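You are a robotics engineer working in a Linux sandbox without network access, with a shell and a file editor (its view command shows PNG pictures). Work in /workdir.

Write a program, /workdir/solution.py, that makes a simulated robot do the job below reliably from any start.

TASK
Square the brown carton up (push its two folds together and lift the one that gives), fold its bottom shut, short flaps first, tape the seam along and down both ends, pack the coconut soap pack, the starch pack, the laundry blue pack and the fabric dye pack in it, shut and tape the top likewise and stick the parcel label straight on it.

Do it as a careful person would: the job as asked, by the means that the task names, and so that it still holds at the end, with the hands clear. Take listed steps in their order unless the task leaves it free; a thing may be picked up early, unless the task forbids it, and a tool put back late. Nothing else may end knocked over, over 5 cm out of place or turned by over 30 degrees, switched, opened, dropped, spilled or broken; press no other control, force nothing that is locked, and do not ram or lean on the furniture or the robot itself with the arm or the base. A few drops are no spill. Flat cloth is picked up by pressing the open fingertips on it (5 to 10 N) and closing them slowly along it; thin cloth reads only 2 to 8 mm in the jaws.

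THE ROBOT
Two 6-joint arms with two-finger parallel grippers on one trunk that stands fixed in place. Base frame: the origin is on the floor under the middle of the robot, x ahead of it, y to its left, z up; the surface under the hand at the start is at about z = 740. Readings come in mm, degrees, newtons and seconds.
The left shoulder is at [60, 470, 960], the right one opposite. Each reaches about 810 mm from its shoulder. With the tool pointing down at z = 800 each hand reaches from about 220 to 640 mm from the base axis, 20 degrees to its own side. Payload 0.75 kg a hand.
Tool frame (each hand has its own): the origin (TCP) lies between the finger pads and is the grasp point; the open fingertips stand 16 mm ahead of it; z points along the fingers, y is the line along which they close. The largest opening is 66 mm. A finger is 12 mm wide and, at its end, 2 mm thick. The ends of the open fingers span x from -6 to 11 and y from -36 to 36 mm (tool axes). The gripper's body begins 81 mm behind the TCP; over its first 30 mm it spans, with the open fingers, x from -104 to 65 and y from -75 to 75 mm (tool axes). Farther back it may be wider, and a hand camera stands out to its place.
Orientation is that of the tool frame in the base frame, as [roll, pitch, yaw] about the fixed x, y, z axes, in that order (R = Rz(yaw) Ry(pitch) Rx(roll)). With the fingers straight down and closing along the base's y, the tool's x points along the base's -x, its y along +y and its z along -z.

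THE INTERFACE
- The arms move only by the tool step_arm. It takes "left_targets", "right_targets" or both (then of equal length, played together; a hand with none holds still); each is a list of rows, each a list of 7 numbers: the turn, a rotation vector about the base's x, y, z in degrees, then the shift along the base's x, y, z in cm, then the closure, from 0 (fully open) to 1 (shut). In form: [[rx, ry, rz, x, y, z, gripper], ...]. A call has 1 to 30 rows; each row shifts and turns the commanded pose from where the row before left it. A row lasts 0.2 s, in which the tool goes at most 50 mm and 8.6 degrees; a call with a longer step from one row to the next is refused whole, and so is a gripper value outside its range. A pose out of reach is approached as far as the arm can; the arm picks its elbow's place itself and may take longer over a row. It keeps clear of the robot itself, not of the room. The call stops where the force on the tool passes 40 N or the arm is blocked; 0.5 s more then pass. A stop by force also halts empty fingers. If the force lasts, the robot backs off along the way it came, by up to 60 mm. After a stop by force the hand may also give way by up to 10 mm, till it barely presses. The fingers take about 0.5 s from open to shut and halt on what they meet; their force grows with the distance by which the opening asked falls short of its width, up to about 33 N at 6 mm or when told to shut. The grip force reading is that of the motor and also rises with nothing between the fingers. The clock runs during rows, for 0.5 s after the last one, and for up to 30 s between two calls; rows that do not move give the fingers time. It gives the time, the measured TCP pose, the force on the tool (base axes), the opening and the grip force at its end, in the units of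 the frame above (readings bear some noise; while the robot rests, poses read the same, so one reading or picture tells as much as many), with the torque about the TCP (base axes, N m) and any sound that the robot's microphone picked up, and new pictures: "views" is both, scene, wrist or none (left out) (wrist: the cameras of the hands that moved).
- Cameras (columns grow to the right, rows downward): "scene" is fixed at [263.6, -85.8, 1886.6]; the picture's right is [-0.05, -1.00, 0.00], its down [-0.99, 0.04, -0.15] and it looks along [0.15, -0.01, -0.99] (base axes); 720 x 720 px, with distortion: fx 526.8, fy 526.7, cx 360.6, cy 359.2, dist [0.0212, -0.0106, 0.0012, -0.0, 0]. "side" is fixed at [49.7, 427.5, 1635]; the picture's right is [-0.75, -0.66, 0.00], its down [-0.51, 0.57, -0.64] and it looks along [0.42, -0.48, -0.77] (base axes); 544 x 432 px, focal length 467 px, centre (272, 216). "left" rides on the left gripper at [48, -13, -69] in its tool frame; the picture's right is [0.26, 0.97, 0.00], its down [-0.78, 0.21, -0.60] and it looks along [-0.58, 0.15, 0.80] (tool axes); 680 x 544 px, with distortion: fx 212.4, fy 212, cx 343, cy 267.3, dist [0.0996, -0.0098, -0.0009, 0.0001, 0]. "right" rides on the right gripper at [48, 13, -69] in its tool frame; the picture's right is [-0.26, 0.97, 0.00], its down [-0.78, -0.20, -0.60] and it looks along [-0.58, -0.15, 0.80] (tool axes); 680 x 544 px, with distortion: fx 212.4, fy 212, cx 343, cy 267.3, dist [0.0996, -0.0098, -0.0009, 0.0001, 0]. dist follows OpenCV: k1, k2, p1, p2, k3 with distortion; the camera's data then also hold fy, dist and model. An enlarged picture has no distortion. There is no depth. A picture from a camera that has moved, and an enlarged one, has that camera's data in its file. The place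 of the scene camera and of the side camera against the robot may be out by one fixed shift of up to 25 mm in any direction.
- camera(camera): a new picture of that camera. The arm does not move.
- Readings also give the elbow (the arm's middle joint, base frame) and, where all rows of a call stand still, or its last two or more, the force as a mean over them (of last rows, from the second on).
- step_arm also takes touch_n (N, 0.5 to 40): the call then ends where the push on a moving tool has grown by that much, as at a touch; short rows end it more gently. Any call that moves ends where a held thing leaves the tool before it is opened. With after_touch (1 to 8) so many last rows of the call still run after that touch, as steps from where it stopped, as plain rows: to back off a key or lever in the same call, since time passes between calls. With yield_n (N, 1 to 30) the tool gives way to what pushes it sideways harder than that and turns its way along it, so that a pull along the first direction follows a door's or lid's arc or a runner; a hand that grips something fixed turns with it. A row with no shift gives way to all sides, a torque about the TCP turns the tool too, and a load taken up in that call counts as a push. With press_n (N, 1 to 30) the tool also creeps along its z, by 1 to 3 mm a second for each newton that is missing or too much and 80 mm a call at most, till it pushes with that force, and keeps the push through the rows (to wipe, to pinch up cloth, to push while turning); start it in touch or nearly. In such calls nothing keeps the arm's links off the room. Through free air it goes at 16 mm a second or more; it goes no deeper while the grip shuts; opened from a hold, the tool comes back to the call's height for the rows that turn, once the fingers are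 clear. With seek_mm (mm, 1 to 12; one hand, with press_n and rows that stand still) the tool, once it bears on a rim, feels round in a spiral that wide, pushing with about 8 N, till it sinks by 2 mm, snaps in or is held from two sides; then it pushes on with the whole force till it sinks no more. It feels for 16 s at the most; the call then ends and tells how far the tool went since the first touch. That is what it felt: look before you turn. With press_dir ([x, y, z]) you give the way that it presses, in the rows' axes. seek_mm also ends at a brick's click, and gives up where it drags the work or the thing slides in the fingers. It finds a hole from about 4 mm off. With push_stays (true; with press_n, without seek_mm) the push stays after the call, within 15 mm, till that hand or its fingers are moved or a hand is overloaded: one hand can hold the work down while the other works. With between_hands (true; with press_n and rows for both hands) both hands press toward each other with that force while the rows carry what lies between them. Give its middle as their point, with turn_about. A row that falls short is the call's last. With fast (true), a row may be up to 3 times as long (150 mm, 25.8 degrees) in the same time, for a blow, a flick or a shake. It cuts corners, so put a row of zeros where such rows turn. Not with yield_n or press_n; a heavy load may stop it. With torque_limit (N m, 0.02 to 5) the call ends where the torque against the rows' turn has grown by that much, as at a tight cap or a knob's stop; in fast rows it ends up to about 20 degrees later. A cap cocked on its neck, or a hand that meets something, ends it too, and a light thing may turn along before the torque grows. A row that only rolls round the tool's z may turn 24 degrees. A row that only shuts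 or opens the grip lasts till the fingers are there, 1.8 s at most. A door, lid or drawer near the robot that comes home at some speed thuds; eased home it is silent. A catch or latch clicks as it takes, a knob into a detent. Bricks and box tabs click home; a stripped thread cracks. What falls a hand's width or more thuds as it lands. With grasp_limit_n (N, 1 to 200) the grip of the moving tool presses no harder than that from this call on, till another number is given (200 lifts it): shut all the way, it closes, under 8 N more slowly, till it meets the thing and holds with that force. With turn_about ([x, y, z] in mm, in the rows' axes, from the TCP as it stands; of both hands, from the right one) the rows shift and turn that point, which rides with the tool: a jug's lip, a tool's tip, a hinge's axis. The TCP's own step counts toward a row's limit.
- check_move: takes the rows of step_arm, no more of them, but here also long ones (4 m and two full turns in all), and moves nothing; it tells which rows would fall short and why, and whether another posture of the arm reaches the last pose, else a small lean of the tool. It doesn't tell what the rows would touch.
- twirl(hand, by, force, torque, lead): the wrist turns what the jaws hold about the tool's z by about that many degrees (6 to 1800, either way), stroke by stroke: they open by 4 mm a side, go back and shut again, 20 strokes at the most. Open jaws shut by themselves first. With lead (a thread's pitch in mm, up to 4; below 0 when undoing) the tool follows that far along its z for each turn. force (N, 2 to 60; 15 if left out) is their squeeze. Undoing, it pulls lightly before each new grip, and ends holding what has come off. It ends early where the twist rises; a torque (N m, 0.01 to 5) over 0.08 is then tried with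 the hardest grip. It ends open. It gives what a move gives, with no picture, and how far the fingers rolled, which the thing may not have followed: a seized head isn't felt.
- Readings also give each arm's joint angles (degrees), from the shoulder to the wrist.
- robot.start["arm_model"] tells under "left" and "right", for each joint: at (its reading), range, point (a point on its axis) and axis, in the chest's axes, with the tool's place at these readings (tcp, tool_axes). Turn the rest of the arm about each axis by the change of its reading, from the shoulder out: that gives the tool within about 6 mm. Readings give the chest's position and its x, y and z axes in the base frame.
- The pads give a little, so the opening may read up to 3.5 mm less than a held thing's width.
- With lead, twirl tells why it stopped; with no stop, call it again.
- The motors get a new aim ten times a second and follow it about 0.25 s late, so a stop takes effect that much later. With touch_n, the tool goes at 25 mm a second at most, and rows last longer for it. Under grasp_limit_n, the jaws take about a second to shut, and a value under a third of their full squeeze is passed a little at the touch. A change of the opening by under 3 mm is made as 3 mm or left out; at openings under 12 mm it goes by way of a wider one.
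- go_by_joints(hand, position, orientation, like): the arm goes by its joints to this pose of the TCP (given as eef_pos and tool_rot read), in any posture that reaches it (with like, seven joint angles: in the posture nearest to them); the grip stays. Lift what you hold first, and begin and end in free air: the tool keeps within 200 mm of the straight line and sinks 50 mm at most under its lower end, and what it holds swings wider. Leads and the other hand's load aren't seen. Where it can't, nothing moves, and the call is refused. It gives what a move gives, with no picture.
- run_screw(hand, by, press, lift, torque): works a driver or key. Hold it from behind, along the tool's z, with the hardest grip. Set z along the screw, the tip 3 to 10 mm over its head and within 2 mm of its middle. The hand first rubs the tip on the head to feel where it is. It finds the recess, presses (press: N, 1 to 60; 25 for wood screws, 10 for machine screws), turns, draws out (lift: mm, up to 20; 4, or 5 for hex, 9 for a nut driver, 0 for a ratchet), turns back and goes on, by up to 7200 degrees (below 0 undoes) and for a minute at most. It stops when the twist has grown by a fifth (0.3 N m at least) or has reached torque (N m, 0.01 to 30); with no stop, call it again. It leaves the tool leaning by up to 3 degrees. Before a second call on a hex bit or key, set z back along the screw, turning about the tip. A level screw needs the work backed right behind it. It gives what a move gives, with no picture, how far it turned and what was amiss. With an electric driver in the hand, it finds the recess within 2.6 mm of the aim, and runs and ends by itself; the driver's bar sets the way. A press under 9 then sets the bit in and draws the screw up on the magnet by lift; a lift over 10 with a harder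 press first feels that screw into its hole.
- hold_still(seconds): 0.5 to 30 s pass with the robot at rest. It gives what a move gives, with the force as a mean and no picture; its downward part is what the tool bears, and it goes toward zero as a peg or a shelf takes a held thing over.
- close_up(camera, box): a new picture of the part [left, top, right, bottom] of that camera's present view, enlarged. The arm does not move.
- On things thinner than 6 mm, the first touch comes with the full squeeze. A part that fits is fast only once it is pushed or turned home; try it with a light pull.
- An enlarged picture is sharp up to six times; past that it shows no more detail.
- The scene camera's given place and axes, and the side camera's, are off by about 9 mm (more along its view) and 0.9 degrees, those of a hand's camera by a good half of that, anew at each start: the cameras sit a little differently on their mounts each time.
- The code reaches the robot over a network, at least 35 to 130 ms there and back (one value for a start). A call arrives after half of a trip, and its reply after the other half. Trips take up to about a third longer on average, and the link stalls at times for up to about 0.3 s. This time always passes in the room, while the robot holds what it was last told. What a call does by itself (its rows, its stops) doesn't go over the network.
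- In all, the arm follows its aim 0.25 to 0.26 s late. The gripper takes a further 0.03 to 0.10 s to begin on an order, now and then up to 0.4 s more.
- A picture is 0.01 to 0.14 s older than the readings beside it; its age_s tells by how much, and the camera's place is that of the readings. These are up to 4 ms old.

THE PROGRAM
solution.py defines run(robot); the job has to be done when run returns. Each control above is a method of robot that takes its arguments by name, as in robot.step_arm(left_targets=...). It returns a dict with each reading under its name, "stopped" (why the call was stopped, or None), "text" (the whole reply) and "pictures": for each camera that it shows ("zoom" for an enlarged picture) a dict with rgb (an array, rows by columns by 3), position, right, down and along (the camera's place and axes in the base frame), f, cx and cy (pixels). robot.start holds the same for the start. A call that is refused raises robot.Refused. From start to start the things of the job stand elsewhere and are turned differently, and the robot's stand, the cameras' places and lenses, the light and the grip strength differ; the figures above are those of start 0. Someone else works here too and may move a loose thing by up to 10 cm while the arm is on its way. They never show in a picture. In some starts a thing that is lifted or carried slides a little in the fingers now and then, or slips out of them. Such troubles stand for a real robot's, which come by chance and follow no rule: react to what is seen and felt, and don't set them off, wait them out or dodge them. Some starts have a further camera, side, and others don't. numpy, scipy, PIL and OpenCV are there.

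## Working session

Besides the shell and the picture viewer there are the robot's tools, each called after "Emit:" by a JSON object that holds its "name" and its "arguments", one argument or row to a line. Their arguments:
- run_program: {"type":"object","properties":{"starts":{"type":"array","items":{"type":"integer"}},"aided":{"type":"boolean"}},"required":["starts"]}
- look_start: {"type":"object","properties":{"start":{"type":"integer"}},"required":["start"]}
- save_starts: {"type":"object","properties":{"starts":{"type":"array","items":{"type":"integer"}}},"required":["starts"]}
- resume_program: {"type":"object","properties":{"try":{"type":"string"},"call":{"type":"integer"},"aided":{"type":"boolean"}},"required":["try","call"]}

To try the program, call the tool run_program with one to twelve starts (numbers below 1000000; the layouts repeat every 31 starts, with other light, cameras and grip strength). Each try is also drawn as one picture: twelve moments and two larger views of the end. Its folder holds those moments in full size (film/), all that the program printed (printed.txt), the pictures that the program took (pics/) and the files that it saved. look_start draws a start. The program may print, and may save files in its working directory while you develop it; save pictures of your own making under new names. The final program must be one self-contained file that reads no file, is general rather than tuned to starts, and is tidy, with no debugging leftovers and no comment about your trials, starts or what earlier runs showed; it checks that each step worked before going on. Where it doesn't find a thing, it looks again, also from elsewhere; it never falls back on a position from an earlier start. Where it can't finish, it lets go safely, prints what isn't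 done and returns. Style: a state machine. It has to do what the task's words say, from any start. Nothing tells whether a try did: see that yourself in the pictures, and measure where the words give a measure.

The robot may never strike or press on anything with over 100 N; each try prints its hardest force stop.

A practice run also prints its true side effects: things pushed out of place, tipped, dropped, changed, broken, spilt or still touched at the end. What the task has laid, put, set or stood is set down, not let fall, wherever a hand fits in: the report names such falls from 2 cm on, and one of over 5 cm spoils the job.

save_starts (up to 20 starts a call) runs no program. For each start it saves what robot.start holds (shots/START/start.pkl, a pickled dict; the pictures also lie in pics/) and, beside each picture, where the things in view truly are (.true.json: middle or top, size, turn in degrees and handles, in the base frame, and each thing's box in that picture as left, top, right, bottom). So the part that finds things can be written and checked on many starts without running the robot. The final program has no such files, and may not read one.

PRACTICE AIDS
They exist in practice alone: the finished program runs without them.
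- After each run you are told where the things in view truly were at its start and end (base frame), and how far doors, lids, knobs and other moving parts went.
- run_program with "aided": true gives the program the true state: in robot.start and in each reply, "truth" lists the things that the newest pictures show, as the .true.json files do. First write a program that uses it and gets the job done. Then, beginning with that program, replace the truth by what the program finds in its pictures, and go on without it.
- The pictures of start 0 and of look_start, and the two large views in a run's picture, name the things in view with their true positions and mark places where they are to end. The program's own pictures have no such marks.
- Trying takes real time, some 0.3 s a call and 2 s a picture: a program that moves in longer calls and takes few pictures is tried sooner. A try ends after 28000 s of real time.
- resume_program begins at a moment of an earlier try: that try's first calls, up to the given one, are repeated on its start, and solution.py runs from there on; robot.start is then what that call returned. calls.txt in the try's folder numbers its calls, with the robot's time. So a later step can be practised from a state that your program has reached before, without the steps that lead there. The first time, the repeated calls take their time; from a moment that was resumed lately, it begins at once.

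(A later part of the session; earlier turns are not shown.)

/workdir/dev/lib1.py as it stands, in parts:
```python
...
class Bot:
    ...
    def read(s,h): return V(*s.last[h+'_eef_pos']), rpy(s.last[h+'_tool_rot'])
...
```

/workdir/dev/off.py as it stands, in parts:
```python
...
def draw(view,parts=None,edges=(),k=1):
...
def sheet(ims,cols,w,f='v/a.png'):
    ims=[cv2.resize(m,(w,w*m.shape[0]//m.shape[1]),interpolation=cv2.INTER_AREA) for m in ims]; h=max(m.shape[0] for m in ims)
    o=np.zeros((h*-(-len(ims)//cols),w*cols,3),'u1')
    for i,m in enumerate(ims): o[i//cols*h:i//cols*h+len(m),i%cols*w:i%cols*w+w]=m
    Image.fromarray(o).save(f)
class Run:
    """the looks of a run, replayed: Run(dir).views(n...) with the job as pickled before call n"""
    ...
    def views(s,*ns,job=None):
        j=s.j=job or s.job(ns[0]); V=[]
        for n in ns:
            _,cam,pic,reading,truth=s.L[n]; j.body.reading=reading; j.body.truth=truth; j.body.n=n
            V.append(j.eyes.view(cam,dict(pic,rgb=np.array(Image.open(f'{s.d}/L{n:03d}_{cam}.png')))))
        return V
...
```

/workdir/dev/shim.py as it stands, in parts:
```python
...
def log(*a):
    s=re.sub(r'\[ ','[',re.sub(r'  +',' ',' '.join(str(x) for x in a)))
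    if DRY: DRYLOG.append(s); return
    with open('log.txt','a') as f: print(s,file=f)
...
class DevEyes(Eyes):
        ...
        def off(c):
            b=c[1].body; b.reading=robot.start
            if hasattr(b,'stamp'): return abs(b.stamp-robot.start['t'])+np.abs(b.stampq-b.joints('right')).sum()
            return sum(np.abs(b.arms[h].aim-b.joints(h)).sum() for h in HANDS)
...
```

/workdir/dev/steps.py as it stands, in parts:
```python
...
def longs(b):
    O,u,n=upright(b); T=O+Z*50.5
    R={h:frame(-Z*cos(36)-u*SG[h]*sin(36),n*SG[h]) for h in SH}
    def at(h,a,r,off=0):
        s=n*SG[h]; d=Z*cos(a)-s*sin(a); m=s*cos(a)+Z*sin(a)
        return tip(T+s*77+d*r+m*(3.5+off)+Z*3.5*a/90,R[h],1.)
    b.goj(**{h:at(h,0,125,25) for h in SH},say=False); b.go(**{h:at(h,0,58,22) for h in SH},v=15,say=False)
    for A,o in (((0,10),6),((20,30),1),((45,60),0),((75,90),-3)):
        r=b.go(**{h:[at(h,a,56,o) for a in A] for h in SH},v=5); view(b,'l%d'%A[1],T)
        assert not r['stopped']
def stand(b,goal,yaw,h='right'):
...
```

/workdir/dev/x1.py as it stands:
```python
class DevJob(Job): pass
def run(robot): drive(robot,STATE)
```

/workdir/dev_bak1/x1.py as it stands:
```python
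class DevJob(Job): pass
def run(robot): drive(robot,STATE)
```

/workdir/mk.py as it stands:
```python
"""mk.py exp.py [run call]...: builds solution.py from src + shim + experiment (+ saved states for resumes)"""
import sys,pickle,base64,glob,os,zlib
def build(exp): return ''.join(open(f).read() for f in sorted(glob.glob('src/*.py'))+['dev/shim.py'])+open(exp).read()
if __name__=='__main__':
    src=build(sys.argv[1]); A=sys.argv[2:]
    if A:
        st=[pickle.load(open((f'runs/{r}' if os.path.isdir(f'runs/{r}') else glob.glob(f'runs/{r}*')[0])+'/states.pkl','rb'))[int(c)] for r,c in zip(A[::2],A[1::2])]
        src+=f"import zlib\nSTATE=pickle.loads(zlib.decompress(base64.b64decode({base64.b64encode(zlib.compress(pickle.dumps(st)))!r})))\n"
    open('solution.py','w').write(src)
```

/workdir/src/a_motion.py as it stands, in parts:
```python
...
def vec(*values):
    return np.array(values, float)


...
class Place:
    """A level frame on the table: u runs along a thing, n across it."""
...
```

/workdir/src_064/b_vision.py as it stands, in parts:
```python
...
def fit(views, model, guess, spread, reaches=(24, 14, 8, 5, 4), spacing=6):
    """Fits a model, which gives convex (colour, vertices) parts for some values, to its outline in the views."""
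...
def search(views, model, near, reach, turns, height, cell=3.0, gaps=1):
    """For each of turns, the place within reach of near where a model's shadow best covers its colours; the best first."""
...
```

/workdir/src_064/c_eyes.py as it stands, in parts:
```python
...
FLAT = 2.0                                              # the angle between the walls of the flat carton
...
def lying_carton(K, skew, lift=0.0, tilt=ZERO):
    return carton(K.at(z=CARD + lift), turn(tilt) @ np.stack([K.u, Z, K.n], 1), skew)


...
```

```bash
cd /workdir && cp -r src src_065; cd runs; cat > ../dev/p.sh <<'E'
#!/bin/sh
# p.sh dir from to: log lines of these calls
awk -v a=$2 -v b=$3 '{ if (match($0,/[#@][0-9]+/)) n=substr($0,RSTART+1,RLENGTH-1)+0; if (n>=a && n<=b) print }' /workdir/runs/$1/log.txt | sed "s/the force on the tool passed its limit//; s/(the readings.*//; s/ | .*//; s/{'heard': //" | grep -v "'stopped'" | cut -c1-${4:-140}
E
chmod +x ../dev/p.sh; ../dev/p.sh 065_start56 76 150 | grep -v "^  T \|conf#" | head -50; echo; ../dev/p.sh 065_start51 76 92 | grep -v conf#
```

```text
 see#76 tape gu [364 -273] 1 s0.96 d0.2 err [2.8 0. ] -0.2
== square @76 t140
#82 l p[318 228 747] e[-2 -1 -1] F[-6 4 6] g0 r p[489 -125 751] e[2 -3 2] F[2 3 4] g13
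#83 l p[321 227 740] e[0 -2 2] F[-12 9 18] g0 r p[489 -125 744] e[2 -3 10] F[-11 -8 14] g14
#84 l p[325 225 741] e[2 -1 1] F[1 1 -7] g0 r p[487 -116 754] e[3 -1 4] F[-10 -8 3] g13
#85 l p[325 225 741] e[2 -1 1] F[1 0 -8] g0 r p[487 -114 750] e[4 1 3] F[-4 -4 2] g13
#86
TROUBLE square stopped in row 5 (left hand):  at 40 N 
 T bW178 ('c', [397, 128, 743], -66.0, 0) ('gun', [449, -261, 769], 1.0, 0)
== recover:square @87 t157
#88 l p[323 235 1015] e[3 -1 5] F[1 -1 -8] g0
#89 r p[495 -118 1024] e[4 2 14] F[-8 -6 -2] g13
 see#95 carton [401 135] -65 [2] s0.96 d0.2 err [-1.1 1. ] 0.7
== size_up @95 t175
 see#98 tape gu [364 -273] 1 s0.96 d0.2 err [2.5 0.3] -0.3
 see#102 carton [402 135] -65 [2] s0.99 d0.2 err [-0.5 1. ] 0.7
== square @102 t186
#108 l p[321 231 745] e[-3 1 -1] F[-6 6 6] g0 r p[486 -121 751] e[-1 1 0] F[2 1 5] g13
#109 l p[325 229 739] e[1 -2 4] F[-14 13 24] g0 r p[486 -121 743] e[-1 0 4] F[-8 -7 11] g12
#110 l p[326 227 741] e[1 -1 1] F[0 2 -5] g0 r p[486 -115 751] e[1 0 1] F[-14 -11 4] g13
#111
TROUBLE square stopped in row 5 (left hand):  at 40 N 
 T bW178 ('c', [400, 129, 742], -66.0, 0) ('gun', [449, -261, 769], 1.0, 0)
== recover:square @112 t203
#113 l p[326 236 1013] e[3 -1 3] F[0 -1 -7] g0
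 NOTE#114 {'right hand out of reach, approached as far as the arm can': 'row 21 (row 21: the arm is stretched; short by 6.0 mm and 0.0 degre
#114
TROUBLE recover a pose was out of reach
 T bW178 ('c', [400, 129, 742], -66.0, 0) ('gun', [449, -261, 769], 1.0, 0)
== recover:square @115 t213
 see#121 carton [404 136] -65 [2] s0.96 d0.1 err [-0.8 0. ] 0.4
== size_up @121 t221
 see#124 tape gu [364 -273] 1 s0.96 d0.2 err [2.3 -0.1] -0.3
 see#128 carton [403 136] -65 [1] s0.96 d0.2 err [-0.9 0. ] 0.4
== square @128 t232
#134 l p[324 231 744] e[-2 0 -1] F[-7 5 6] g0 r p[487 -120 752] e[-1 1 1] F[4 2 5] g13
#135 l p[328 228 740] e[2 -3 4] F[-14 12 26] g0 r p[487 -120 743] e[-1 1 6] F[-10 -8 11] g12
#136 l p[328 228 740] e[0 -1 0] F[0 2 -6] g0 r p[486 -112 751] e[1 2 1] F[-14 -10 2] g13
#137
TROUBLE square stopped in row 5 (left hand):  at 40 N 
 T bW178 ('c', [402, 130, 742], -66.0, 0) ('gun', [449, -261, 769], 1.0, 0)
== give_up:square @138 t249
#139 l p[329 237 1016] e[4 -2 6] F[1 0 -8] g0
 NOTE#140 {'right hand out of reach, approached as far as the arm can': 'row 21 (row 21: the arm is stretched; short by 8.0 mm and 0.0 degre
#140
== end @143 t267
UNDONE ['square the carton up', 'fold the bottom shut', 'tape the bottom', 'pack the coconut soap pack', 'pack the starch pack', 'pack the l
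 T bW178 ('c', [402, 130, 742], -66.0, 0) ('gun', [449, -261, 769], 1.0, 0)

 see#76 tape gu [356 -276] -5 s0.94 d0.2 err [2.1 0.1] 0.1
== square @76 t144
#82 l p[403 227 746] e[-3 2 -2] F[-6 2 5] g0 r p[481 -155 754] e[3 1 5] F[1 0 4] g13
#83 l p[407 225 739] e[1 -1 1] F[-6 3 6] g0 r p[481 -155 741] e[3 0 10] F[-9 -6 10] g14
#84 l p[407 224 739] e[0 1 0] F[-6 4 0] g0 r p[479 -146 753] e[3 1 5] F[-12 -9 3] g13
#85 l p[407 223 739] e[1 0 0] F[-5 2 2] g0 r p[480 -145 749] e[4 2 5] F[-12 -8 3] g13
#86 l p[410 220 739] e[1 10 -1] F[-17 20 18] g0 r p[480 -138 749] e[7 -6 5] F[-10 -24 4] g13
#87
TROUBLE square stopped in row 4 (left hand):  at 40 N 
 T bW178 ('c', [428, 113, 742], -79.0, 0) ('gun', [448, -263, 769], -5.0, 0)
== recover:square @88 t162
#89 l p[408 237 1015] e[3 10 5] F[0 -1 -7] g0
#90 r p[486 -142 1016] e[4 0 6] F[-17 -12 -9] g13
```

```bash
cd /workdir/runs; cat > ../dev/far.sh <<'E'
for d in /workdir/runs/$1_start*; do awk -v s=${d##*start} '/== tape_far_end/{p=1; printf "\n%s:",s; k=0} /== lay_gun_down|== recover|== give/{p=0} /== clear_seam/{k=9; printf " ||"} p && /^#/{k++; if (k<=8) {sub(/^#[0-9]* r p\[[-0-9]* [-0-9]* /,""); sub(/\] e/,""); sub(/ F.*/,""); printf " %s",$0}} p&&/heard/{gsub(/.*heard.: .|.}|,/,""); gsub(/rip/,"r"); gsub(/snap/,"S"); gsub(/ /,""); printf " %s",$0} p&&/== cut/{printf " |"}' $d/log.txt; done; echo
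E
sh ../dev/far.sh 065; head -30 065_start55/log.txt | cut -c1-150
```

```text
39: 895[-3 3 -1] 914[0 3 -4] rr 888[-1 3 -2] | 881[-1 2 -9] S 881[-1 2 -7] ||
39: 820[-2 2 -3] 839[2 3 -5] 823[2 3 -2] 846[-1 4 -6] 832[0 4 -3] 855[-1 6 -7] 840[-1 5 -4] | 831[-1 2 -11] S ||
39: 822[-2 2 -1] 843[2 2 -1] 825[3 3 1] 850[-1 4 -3] 834[0 4 2] 857[-2 5 -4] 844[-1 5 2] | 831[-1 2 -8] S ||
39: 822[-1 0 -1] r 839[-2 3 -5] 823[-2 4 -1] 846[-3 4 -7] 833[-4 3 -2] r 856[-4 6 -5] 841[-4 6 -1] | r 830[-5 4 -10] S ||
39: 823[-1 1 0] r 841[-2 5 -3] 826[-2 6 2] 848[-4 5 -4] 835[-2 7 2] 855[-5 8 -7] 843[-5 8 -1] | r 834[-6 7 -7] S ||
40: 896[-1 3 0] r 915[-4 9 -3] rr 889[-5 7 -1] | 883[-3 6 -7] 884[-3 5 -4] S 882[-4 6 -4] ||
40: 822[-4 3 0] r 839[-5 6 -5] r 827[-5 7 2] | r 817[-6 3 -8] 816[-6 4 -7] S 814[-6 4 -7] ||
50: 897[-3 -1 1] r 913[-4 3 -4] r 890[-3 1 -1] | 886[-2 1 -5] S 885[-2 1 -4] ||
50: 822[-4 4 0] r 839[-5 5 -5] r 825[-4 6 0] | r 818[-5 4 -6] 817[-5 5 -5] S 816[-4 6 -4] ||
51: 897[-2 4 1] rr 914[-6 10 -3] r 890[-8 9 -1] | 882[-7 8 -8] 882[-8 8 -6] S 881[-7 8 -5] ||
51: 821[-3 1 -1] r 837[-7 7 -7] 821[-7 7 -6] rr 844[-10 10 -9] r 834[-10 9 -3] | r 826[-10 8 -10] 825[-11 9 -8] S 823[-11 8 -8] ||
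54: 899[0 2 3] r 914[-4 6 -3] r 889[-4 5 -2] | 886[-4 4 -4] 885[-4 4 -3] S 883[-5 4 -3] ||
54: 826[0 6 3] r 843[-2 7 -1] 828[-2 8 4] r 851[-6 9 -2] r 835[-6 10 3] | 827[-7 10 -4] 826[-7 9 -2] S 824[-7 9 -2] ||
57: 900[-2 4 4] r 916[-6 6 -1] r 893[-5 6 3] | r 888[-5 7 -2] 888[-4 7 0] S 886[-5 6 0] ||
57: 822[-2 -1 0] rr 839[-5 3 -5] r 823[-5 4 -1] | r 817[-5 3 -7] 816[-5 2 -6] S 815[-4 4 -6] ||
58: 892[-6 2 -4] r 910[-7 5 -8] r 890[-7 4 -4] | r 885[-6 3 -9] 885[-6 3 -7] S 884[-5 3 -5] ||
58: 821[-3 4 -2] r 837[-4 5 -7] r 825[-3 6 -2] | r 818[-3 4 -9] 816[-2 3 -8] S 815[-3 3 -8] ||
59: 897[0 -1 1] r 913[-4 2 -5] r 891[-4 1 0] | 884[-3 0 -7] S 884[-3 1 -4] ||
59: 822[-4 2 0] r 839[-7 6 -5] r 825[-6 6 0] | r 819[-6 6 -5] 818[-7 6 -4] S 816[-6 6 -4] ||
60: 891[-4 2 -5] r 907[-7 5 -11] r 890[-6 5 -8] | 886[-5 3 -11] S 886[-5 3 -9] ||
60: 825[-2 3 2] rr 843[-3 7 -1] r 823[-3 7 -1] | r 819[-1 5 -5] S 818[-1 5 -4] ||
61: 895[-4 0 -1] r 910[-5 4 -7] r 891[-5 4 -3] | 884[-5 2 -10] 883[-5 2 -8] S 881[-5 1 -8] ||
61: 820[-4 -1 -3] r 836[-5 0 -8] 826[-4 2 -2] 844[-6 2 -8] 834[-6 2 -3] r 851[-8 4 -10] r 842[-9 5 -5] | 831[-13 5 -13] S ||
== get_ready @0 t0
== calibrate @2 t4
 see#4 carton [366 -33] -102 [2] s0.89 d0.2 err [-16.7 -28.6] 0.6 | bW178
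 conf#24 carton [366 -33] -102 [2] s0.89 d0.3 err [-16.6 -28.4] 0.7 | bW178
 conf#43 carton [366 -33] -102 [2] s0.89 d0.3 err [-16.6 -28.4] 0.7 | bW178
TROUBLE calibrate the cameras did not see enough of the carton
 T bW178 ('c', [390, -56, 742], -103.0, 0) ('gun', [455, -390, 769], 7.0, 0)
== recover:calibrate @44 t106
== calibrate @44 t106
 see#45 carton [366 -33] -102 [2] s0.89 d0.2 err [-16.7 -28.6] 0.5 | bW178
 conf#65 carton [366 -33] -102 [2] s0.89 d0.3 err [-16.6 -28.4] 0.7 | bW178
 conf#84 carton [366 -33] -102 [2] s0.89 d0.3 err [-16.6 -28.4] 0.7 | bW178
TROUBLE calibrate the cameras did not see enough of the carton
 T bW178 ('c', [390, -56, 742], -103.0, 0) ('gun', [455, -390, 769], 7.0, 0)
== recover:calibrate @85 t206
== calibrate @85 t206
 see#86 carton [366 -33] -102 [2] s0.89 d0.2 err [-16.7 -28.6] 0.6 | bW178
 conf#106 carton [366 -33] -102 [2] s0.88 d0.3 err [-16.6 -28.4] 0.7 | bW178
 conf#125 carton [366 -33] -102 [2] s0.88 d0.3 err [-16.6 -28.4] 0.7 | bW178
TROUBLE calibrate the cameras did not see enough of the carton
 T bW178 ('c', [390, -56, 742], -103.0, 0) ('gun', [455, -390, 769], 7.0, 0)
== recover:calibrate @126 t306
== calibrate @126 t306
 see#127 carton [366 -33] -102 [2] s0.89 d0.2 err [-16.6 -28.6] 0.6 | bW178
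 conf#147 carton [366 -33] -102 [2] s0.88 d0.3 err [-16.6 -28.4] 0.7 | bW178
 conf#166 carton [366 -33] -102 [2] s0.87 d0.3 err [-16.6 -28.4] 0.7 | bW178
TROUBLE calibrate the cameras did not see enough of the carton
 T bW178 ('c', [390, -56, 742], -103.0, 0) ('gun', [455, -390, 769], 7.0, 0)
== give_up:calibrate @167 t406
== end @167 t406
```

```bash
cd /workdir && cat > v/t.py <<'E'
exec(open('dev/off.py').read())
r=Run('065_start55'); ns=[n for n in sorted(r.L) if 5<=n<=41 and n!=24]; V=r.views(*ns); j=r.j
K=Place(366,-33,-102); ims=[]
for v in V:
    K1=search([v], lambda K: lying_carton(K, FLAT), K, 70, range(-9, 10, 3), 10, 4)[0]
    f=fit([v], lambda x: lying_carton(Place(*x[:3]), FLAT, x[3], vec(*x[4:], 0)),[*K1.centre[:2], K1.heading, 0, 0, 0], [30, 30, 6, 15, 4, 4], (30, 20, 12, 8, 5, 3))
    print(v.camera,K1.centre[:2],f.values,round(f.support,2)); x=f.values
    ims.append(draw(v,lying_carton(Place(*x[:3]), FLAT, x[3], vec(*x[4:], 0)),f.edges))
sheet([ims[i] for i in (0,1,3,6,9,11,13,15)],4,340)
E
python3 v/t.py
```

```text
scene [366. -33.] [ 364.   -30.7 -102.6   15.5    0.6    0.7] 0.99
left [362. -81.] [ 371.6  -67.4 -101.9  -13.6   -1.6    3.6] 0.9
left [402. -49.] [400.8 -42.8 -98.6   0.2  -0.8   0.6] 0.92
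left [386. -93.] [ 393.   -72.4 -100.8    8.2   -3.2    1. ] 0.97
left [378. -93.] [ 380.   -66.1 -100.8    6.8   -3.3    1.4] 0.94
left [338. -57.] [ 359.9  -70.5 -100.   -16.6   -1.1   -1.2] 0.62
left [390. -77.] [ 389.5  -78.5 -100.6   16.9   -3.3   -1. ] 1.0
left [338. -81.] [ 364.4  -70.5 -101.9  -16.9   -1.6    3.8] 1.0
left [410. -57.] [411.2 -41.4 -98.5   7.7  -0.2   0.7] 0.98
right [378. -57.] [ 375.3  -66.3 -105.5  -10.2    0.9    2.7] 0.92
right [410.  35.] [ 412.8    8.  -105.4   10.1    2.2    1.5] 0.63
right [362. -73.] [ 367.   -76.4 -106.5   -3.3   -0.3   -0.1] 0.6
right [342. -73.] [ 343.6  -72.7 -106.4    1.3   -0.9    0.9] 0.69
right [378. -53.] [ 382.4  -52.4 -106.    -0.6    1.6    3.6] 0.97
right [358. -29.] [ 373.3  -38.7 -106.2    7.2    3.6    0.4] 0.6
right [374. -77.] [ 383.2  -72.1 -110.8   -3.9   -2.     1.2] 0.69
right [354. -45.] [ 379.9  -72.7 -105.5  -13.4    0.7    2.8] 0.9
```

View /workdir/v/a.png

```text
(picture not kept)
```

```bash
cd /workdir && cat src/b_vision.py
```

```text
# ------------------------------------------------------------------ pictures

Colour = namedtuple("Colour", "hues plain full")
Colour.__doc__ = "A colour's range of hues, and how strongly a bare background and the colour itself show it."
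BROWN, BLUE, WHITE = Colour((14, 42), 0.06, 0.2), Colour((195, 245), 0.03, 0.15), Colour(None, 0.5, 0.9)
GREEN, YELLOW, RED = Colour((100, 165), 0.03, 0.11), Colour((39.5, 70), 0.04, 0.17), Colour((-30, 12), 0.03, 0.15)
CORNERS = np.array([(a, b, c) for a in (0, 1) for b in (0, 1) for c in (0, 1)], float)
Edges = namedtuple("Edges", "view ends share target normal scale tried")
Edges.__doc__ = "Points of an outline (each between two vertices of a model) and where a picture shows them."
Fit = namedtuple("Fit", "values doubt support edges")
Fit.__doc__ = "The fitted values, their uncertainty, the share of the outline in view that agrees (nan if hidden), and the edges."


def cuboid(corner, a, b, c):
    return corner + CORNERS @ np.array([a, b, c])


def cylinder(centre, axes_, radius, half):
    a = np.arange(0, 360, 15)
    rim = centre + radius * (np.outer(cos(a), axes_[:, 0]) + np.outer(sin(a), axes_[:, 1]))
    return np.concatenate([rim + axes_[:, 2] * half, rim - axes_[:, 2] * half])


def sample(image, pixels):
    """The image's values at an array (rows by columns by 2) of pixel positions; zero outside it."""
    return cv2.remap(image, pixels.astype(np.float32), None, cv2.INTER_LINEAR)


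class View:
    """A picture, the place of its camera and which of its pixels the arms leave free."""

    def __init__(self, camera, picture, position, axes_):
        self.camera, self.position, self.axes = camera, position, axes_
        self.rgb = cv2.GaussianBlur(picture["rgb"].astype(np.float32), (0, 0), 0.7)
        self.focal, self.centre = vec(picture["f"], picture.get("fy", picture["f"])), vec(picture["cx"], picture["cy"])
        self.distortion = picture.get("dist", np.zeros(5))
        self.free = np.pad(np.ones(np.subtract(self.rgb.shape[:2], 4), np.float32), 2)
        self.grey, self.maps = vec(150, 150, 150), {}

    def rays(self, points):
        """The points on the plane one unit ahead of the camera, and their depths."""
        c = (points - self.position) @ self.axes
        return c[..., :2] / np.maximum(c[..., 2:], 1.0), c[..., 2]

    def project(self, points):
        xy = self.rays(points)[0]
        xy = xy * np.minimum(1, 2.4 / (np.linalg.norm(xy, axis=-1, keepdims=True) + 1e-9))
        k1, k2, p1, p2, k3 = self.distortion
        x, y = xy[..., 0], xy[..., 1]
        r = x * x + y * y
        radial = 1 + r * (k1 + r * (k2 + r * k3))
        bent = (x * radial + 2 * p1 * x * y + p2 * (r + 2 * x * x), y * radial + p1 * (r + 2 * y * y) + 2 * p2 * x * y)
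        return np.stack(bent, -1) * self.focal + self.centre - 0.5

    def hide(self, vertices):
        """Marks the pixels behind a convex body as not free."""
        points = (vertices[:, None] + (vertices - vertices[:, None]) * vec(0, 0.25, 0.5)[:, None, None, None]).reshape(-1, 3)
        points = points[self.rays(points)[1] > 4]
        if len(points) > 2:
            cv2.fillConvexPoly(self.free, cv2.convexHull(self.project(points).astype(np.int32)), 0.0)

    def table_grey(self):
        """The commonest of the greyer colours in the table's plane."""
        grid = np.stack(np.meshgrid(np.arange(290, 640, 8.0), np.arange(-600, 500, 8.0), [TABLE]), -1)[:, :, 0]
        pixels = self.project(grid)
        colours = sample(self.rgb, pixels)[sample(self.free, pixels) > 0.99] + 8
        chroma = np.log(colours / colours.mean(1, keepdims=True))
        middle = ZERO
        for share in (40, 40, 30):
            off = np.linalg.norm(chroma - middle, axis=1)
            middle = np.median(chroma[off <= np.percentile(off, share)], 0)
        colours = colours[off <= np.percentile(off, share)]
        return np.median(colours, 0) - 8

    def map(self, colour):
        """How much of the colour each pixel has, and that as a share of the pixel's brightness."""
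        if colour not in self.maps:
            rgb = self.rgb / self.grey.astype(np.float32)
            most, least = rgb.max(2), rgb.min(2)
            if colour.hues:
                off = np.abs(wrap(cv2.cvtColor(rgb, cv2.COLOR_RGB2HSV)[..., 0] - sum(colour.hues) / 2))
                amount = (most - least) * np.clip((np.ptp(colour.hues) / 2 - off) / 4 + 0.5, 0, 1).astype(np.float32)
                self.maps[colour] = amount, amount / (most + least + 0.15)
            else:
                self.maps[colour] = (least / np.percentile(least, 99.5),) * 2
        return self.maps[colour]

    def evidence(self, colour, points):
        """For a grid of points: 1 where they have the colour, -1 where they lack it, 0 where they aren't seen."""
        pixels = self.project(points)
        share = (sample(self.map(colour)[1], pixels) - colour.plain) / (colour.full - colour.plain)
        return (2 * np.clip(share, 0, 1) - 1) * sample(self.free, pixels) * (self.rays(points)[1] > 10)

    def outline(self, parts, colour, spacing):
        """Points on the joint outline of a model's parts of one colour, as pairs of vertices and shares between them."""
        vertices = np.concatenate([part for _, part in parts])
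        flat, depth = self.rays(vertices)
        hulls, first = [], 0
        for tint, part in parts:
            own = np.arange(first, first + len(part))
            first += len(part)
            if depth[own].min() > 10:
                hulls.append((tint, own[cv2.convexHull(flat[own].astype(np.float32), returnPoints=False)[:, 0]]))
        rows = []
        for index, (tint, hull) in enumerate(hulls):
            for a, b in zip(hull, np.roll(hull, -1)):
                count = int(round(np.linalg.norm(vertices[a] - vertices[b]) / spacing)) if tint == colour else 0
                rows += [(index, a, b, (k + 0.5) / count) for k in range(count)]
        rows = np.array(rows).reshape(-1, 4)
        owner, ends, share = rows[:, 0], rows[:, 1:3].astype(int), rows[:, 3:]
        points, depth = self.rays(between(vertices, ends, share))
        along = flat[ends[:, 1]] - flat[ends[:, 0]]
        out = along[:, ::-1] * [1, -1] / (np.linalg.norm(along, axis=1) * depth + 1e-9)[:, None]
        keep = np.ones(len(rows), bool)
        for index, (tint, hull) in enumerate(hulls):
            sides = flat[np.roll(hull, -1)] - flat[hull]
            if tint in (colour, None):
                for beyond in (0.7, 4):
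                    d = (points + out * beyond)[:, None] - flat[hull]
                    keep &= (owner == index) | (sides[:, 0] * d[..., 1] - sides[:, 1] * d[..., 0] < 0).any(1)
        return ends[keep], share[keep]

    def edges(self, parts, colour, reach, spacing):
        """Looks across a model's outline, up to reach mm each way, for the step from the colour to the background."""
        vertices = np.concatenate([part for _, part in parts])
        ends, share = self.outline(parts, colour, spacing)
        points = between(vertices, ends, share)
        pixels = self.project(points)
        along = self.project(between(vertices, ends, share + 0.01)) - pixels
        normal = along[:, ::-1] * [1, -1] / (np.linalg.norm(along, axis=1, keepdims=True) + 1e-9)
        scale = self.rays(points)[1] / self.focal[0]
        keep = np.zeros(len(points), bool)
        if len(points):
            keep = sample(self.free, np.stack([pixels - normal * 3, pixels + normal * 3])).min(0) > 0.99
        if not keep.any():
            return Edges(self, ends[keep], share[keep], pixels[keep], normal[keep], scale[keep], 0)
        ends, share, pixels, normal, scale = (a[keep] for a in (ends, share, pixels, normal, scale))
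        half = int(3 * np.clip(2 / np.median(scale), 2, 5))
        far = int(3 * min(70, max(2.5, reach / np.median(scale))))
        steps = np.arange(-far - half, far + half + 1) / 3
        lines = pixels[:, None] + steps[:, None] * normal[:, None]
        amount, ratio = (sample(image, lines) for image in self.map(colour))
        slope = np.sign(np.arange(half, -half - 1, -1))[None] / half
        drop = cv2.filter2D(amount, -1, slope)[:, half:-half]
        contrast = (ratio[:, :-2 * half] - ratio[:, 2 * half:]) / (colour.full - colour.plain)
        free = sample(self.free, lines)
        drop *= (contrast > 0.4) & (free[:, :-2 * half] > 0.99) & (free[:, 2 * half:] > 0.99)
        best = (drop * (1 - 0.4 * np.abs(steps[half:-half]) * 3 / far)).argmax(1)
        found = (drop[np.arange(len(best)), best] > 0) & (best > 0) & (best < 2 * far)
        near = np.abs(np.arange(2 * far + 1) - best[:, None]) <= half
        weight = np.maximum(drop - 0.7 * drop[np.arange(len(best)), best][:, None], 0) * near + 1e-9 * near
        target = pixels + normal * (weight @ steps[half:-half] / weight.sum(1))[:, None]
        return Edges(self, ends[found], share[found], target[found], normal[found], scale[found], len(found))


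def between(vertices, ends, share):
    return vertices[ends[:, 0]] * (1 - share) + vertices[ends[:, 1]] * share


def misfit(edges, parts):
    """How far, in mm, a model's outline lies outside the edges that were seen."""
    vertices = np.concatenate([part for _, part in parts])
    return np.concatenate([((e.view.project(between(vertices, e.ends, e.share)) - e.target) * e.normal).sum(1) * e.scale
                           for e in edges])


def fit(views, model, guess, spread, reaches=(24, 14, 8, 5, 4), spacing=6):
    """Fits a model, which gives convex (colour, vertices) parts for some values, to its outline in the views."""
    guess, spread = np.array(guess, float), np.array(spread, float)
    values = guess.copy()
    for reach in reaches:
        parts = model(values)
        edges = [view.edges(parts, colour, reach, spacing) for view in views for colour in {c for c, _ in parts if c}]
        errors = misfit(edges, parts)
        if len(errors) < 12:
            return Fit(values, spread, 0.0 if sum(e.tried for e in edges) > 20 else np.nan, edges)
        slopes = np.stack([misfit(edges, model(values + step)) - errors for step in np.diag(spread * 0.01)], 1) * 100
        step, trust = np.zeros(len(values)), 1 / (reach / 2.5) ** 2
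        for width in np.linspace(reach / 2, reach / 4, 6):
            weighted = slopes.T * trust / (1 + ((errors + slopes @ step) / width) ** 2) ** 2
            variance = np.linalg.inv(weighted @ slopes + np.eye(len(values)))
            step = -variance @ (weighted @ errors + (values - guess) / spread)
        values = values + step * spread
    good = np.sum(np.abs(misfit(edges, model(values))) < 3)
    return Fit(values, np.sqrt(np.diag(variance)) * spread, good / max(sum(e.tried for e in edges), 30), edges)


def search(views, model, near, reach, turns, height, cell=3.0, gaps=1):
    """For each of turns, the place within reach of near where a model's shadow best covers its colours; the best first."""
    radius = max(np.linalg.norm((part - near.centre)[:, :2], axis=1).max() for _, part in model(near)) + 80
    half = (np.ceil((np.array(reach) + radius) / cell) * np.ones(2)).astype(int)
    grid = near.at(z=height) + cell * np.stack(np.meshgrid(*[np.arange(-k, k + 1) for k in half], [0], indexing="ij"), -1)[:, :, 0]
    size = int(np.ceil(radius / cell))
    colours = {colour for colour, _ in model(near) if colour}
    filler = cv2.getStructuringElement(cv2.MORPH_ELLIPSE, (int(gaps / cell) | 1,) * 2)
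    evidence = {(view, colour): cv2.morphologyEx(view.evidence(colour, grid), cv2.MORPH_CLOSE, filler)
                for view in views for colour in colours}
    found = []
    for turned in turns:
        parts, score, area = model(near.moved(turned=turned)), 0, 0
        for (view, colour), seen in evidence.items():
            shadow = np.zeros((2 * size + 1,) * 2, np.float32)
            for tint, part in parts:
                rays = part - view.position
                cast = view.position + rays * ((TABLE + height - view.position[2]) / np.minimum(rays[:, 2:], -20))
                cells = ((cast - near.centre)[:, 1::-1] / cell + size) * 8
                if tint == colour:
                    cv2.fillConvexPoly(shadow, cv2.convexHull(cells.astype(np.int32)), 1.0, shift=3)
            ring = cv2.dilate(shadow, np.ones((9, 9))) - shadow
            score = score + cv2.matchTemplate(seen, shadow - ring, cv2.TM_CCORR)
            area += shadow.sum() + ring.sum()
        i, j = np.unravel_index(score.argmax(), score.shape)
        found.append((score[i, j] / area, Place(*grid[i + size, j + size, :2], near.heading + turned)))
    return [place for _, place in sorted(found, key=lambda pair: -pair[0])]
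```

```bash
cd /workdir; ls; wc -l src/*.py
```

```text
dev
dev_bak1
last.sh
mk.py
mont.py
pics
runs
shots
show.sh
solution.py
src
src_056
src_061
src_064
src_065
src_bak1
start0
v
  422 src/a_motion.py
  216 src/b_vision.py
  238 src/c_eyes.py
 1005 src/d_job.py
   21 src/e_machine.py
 1902 total
```

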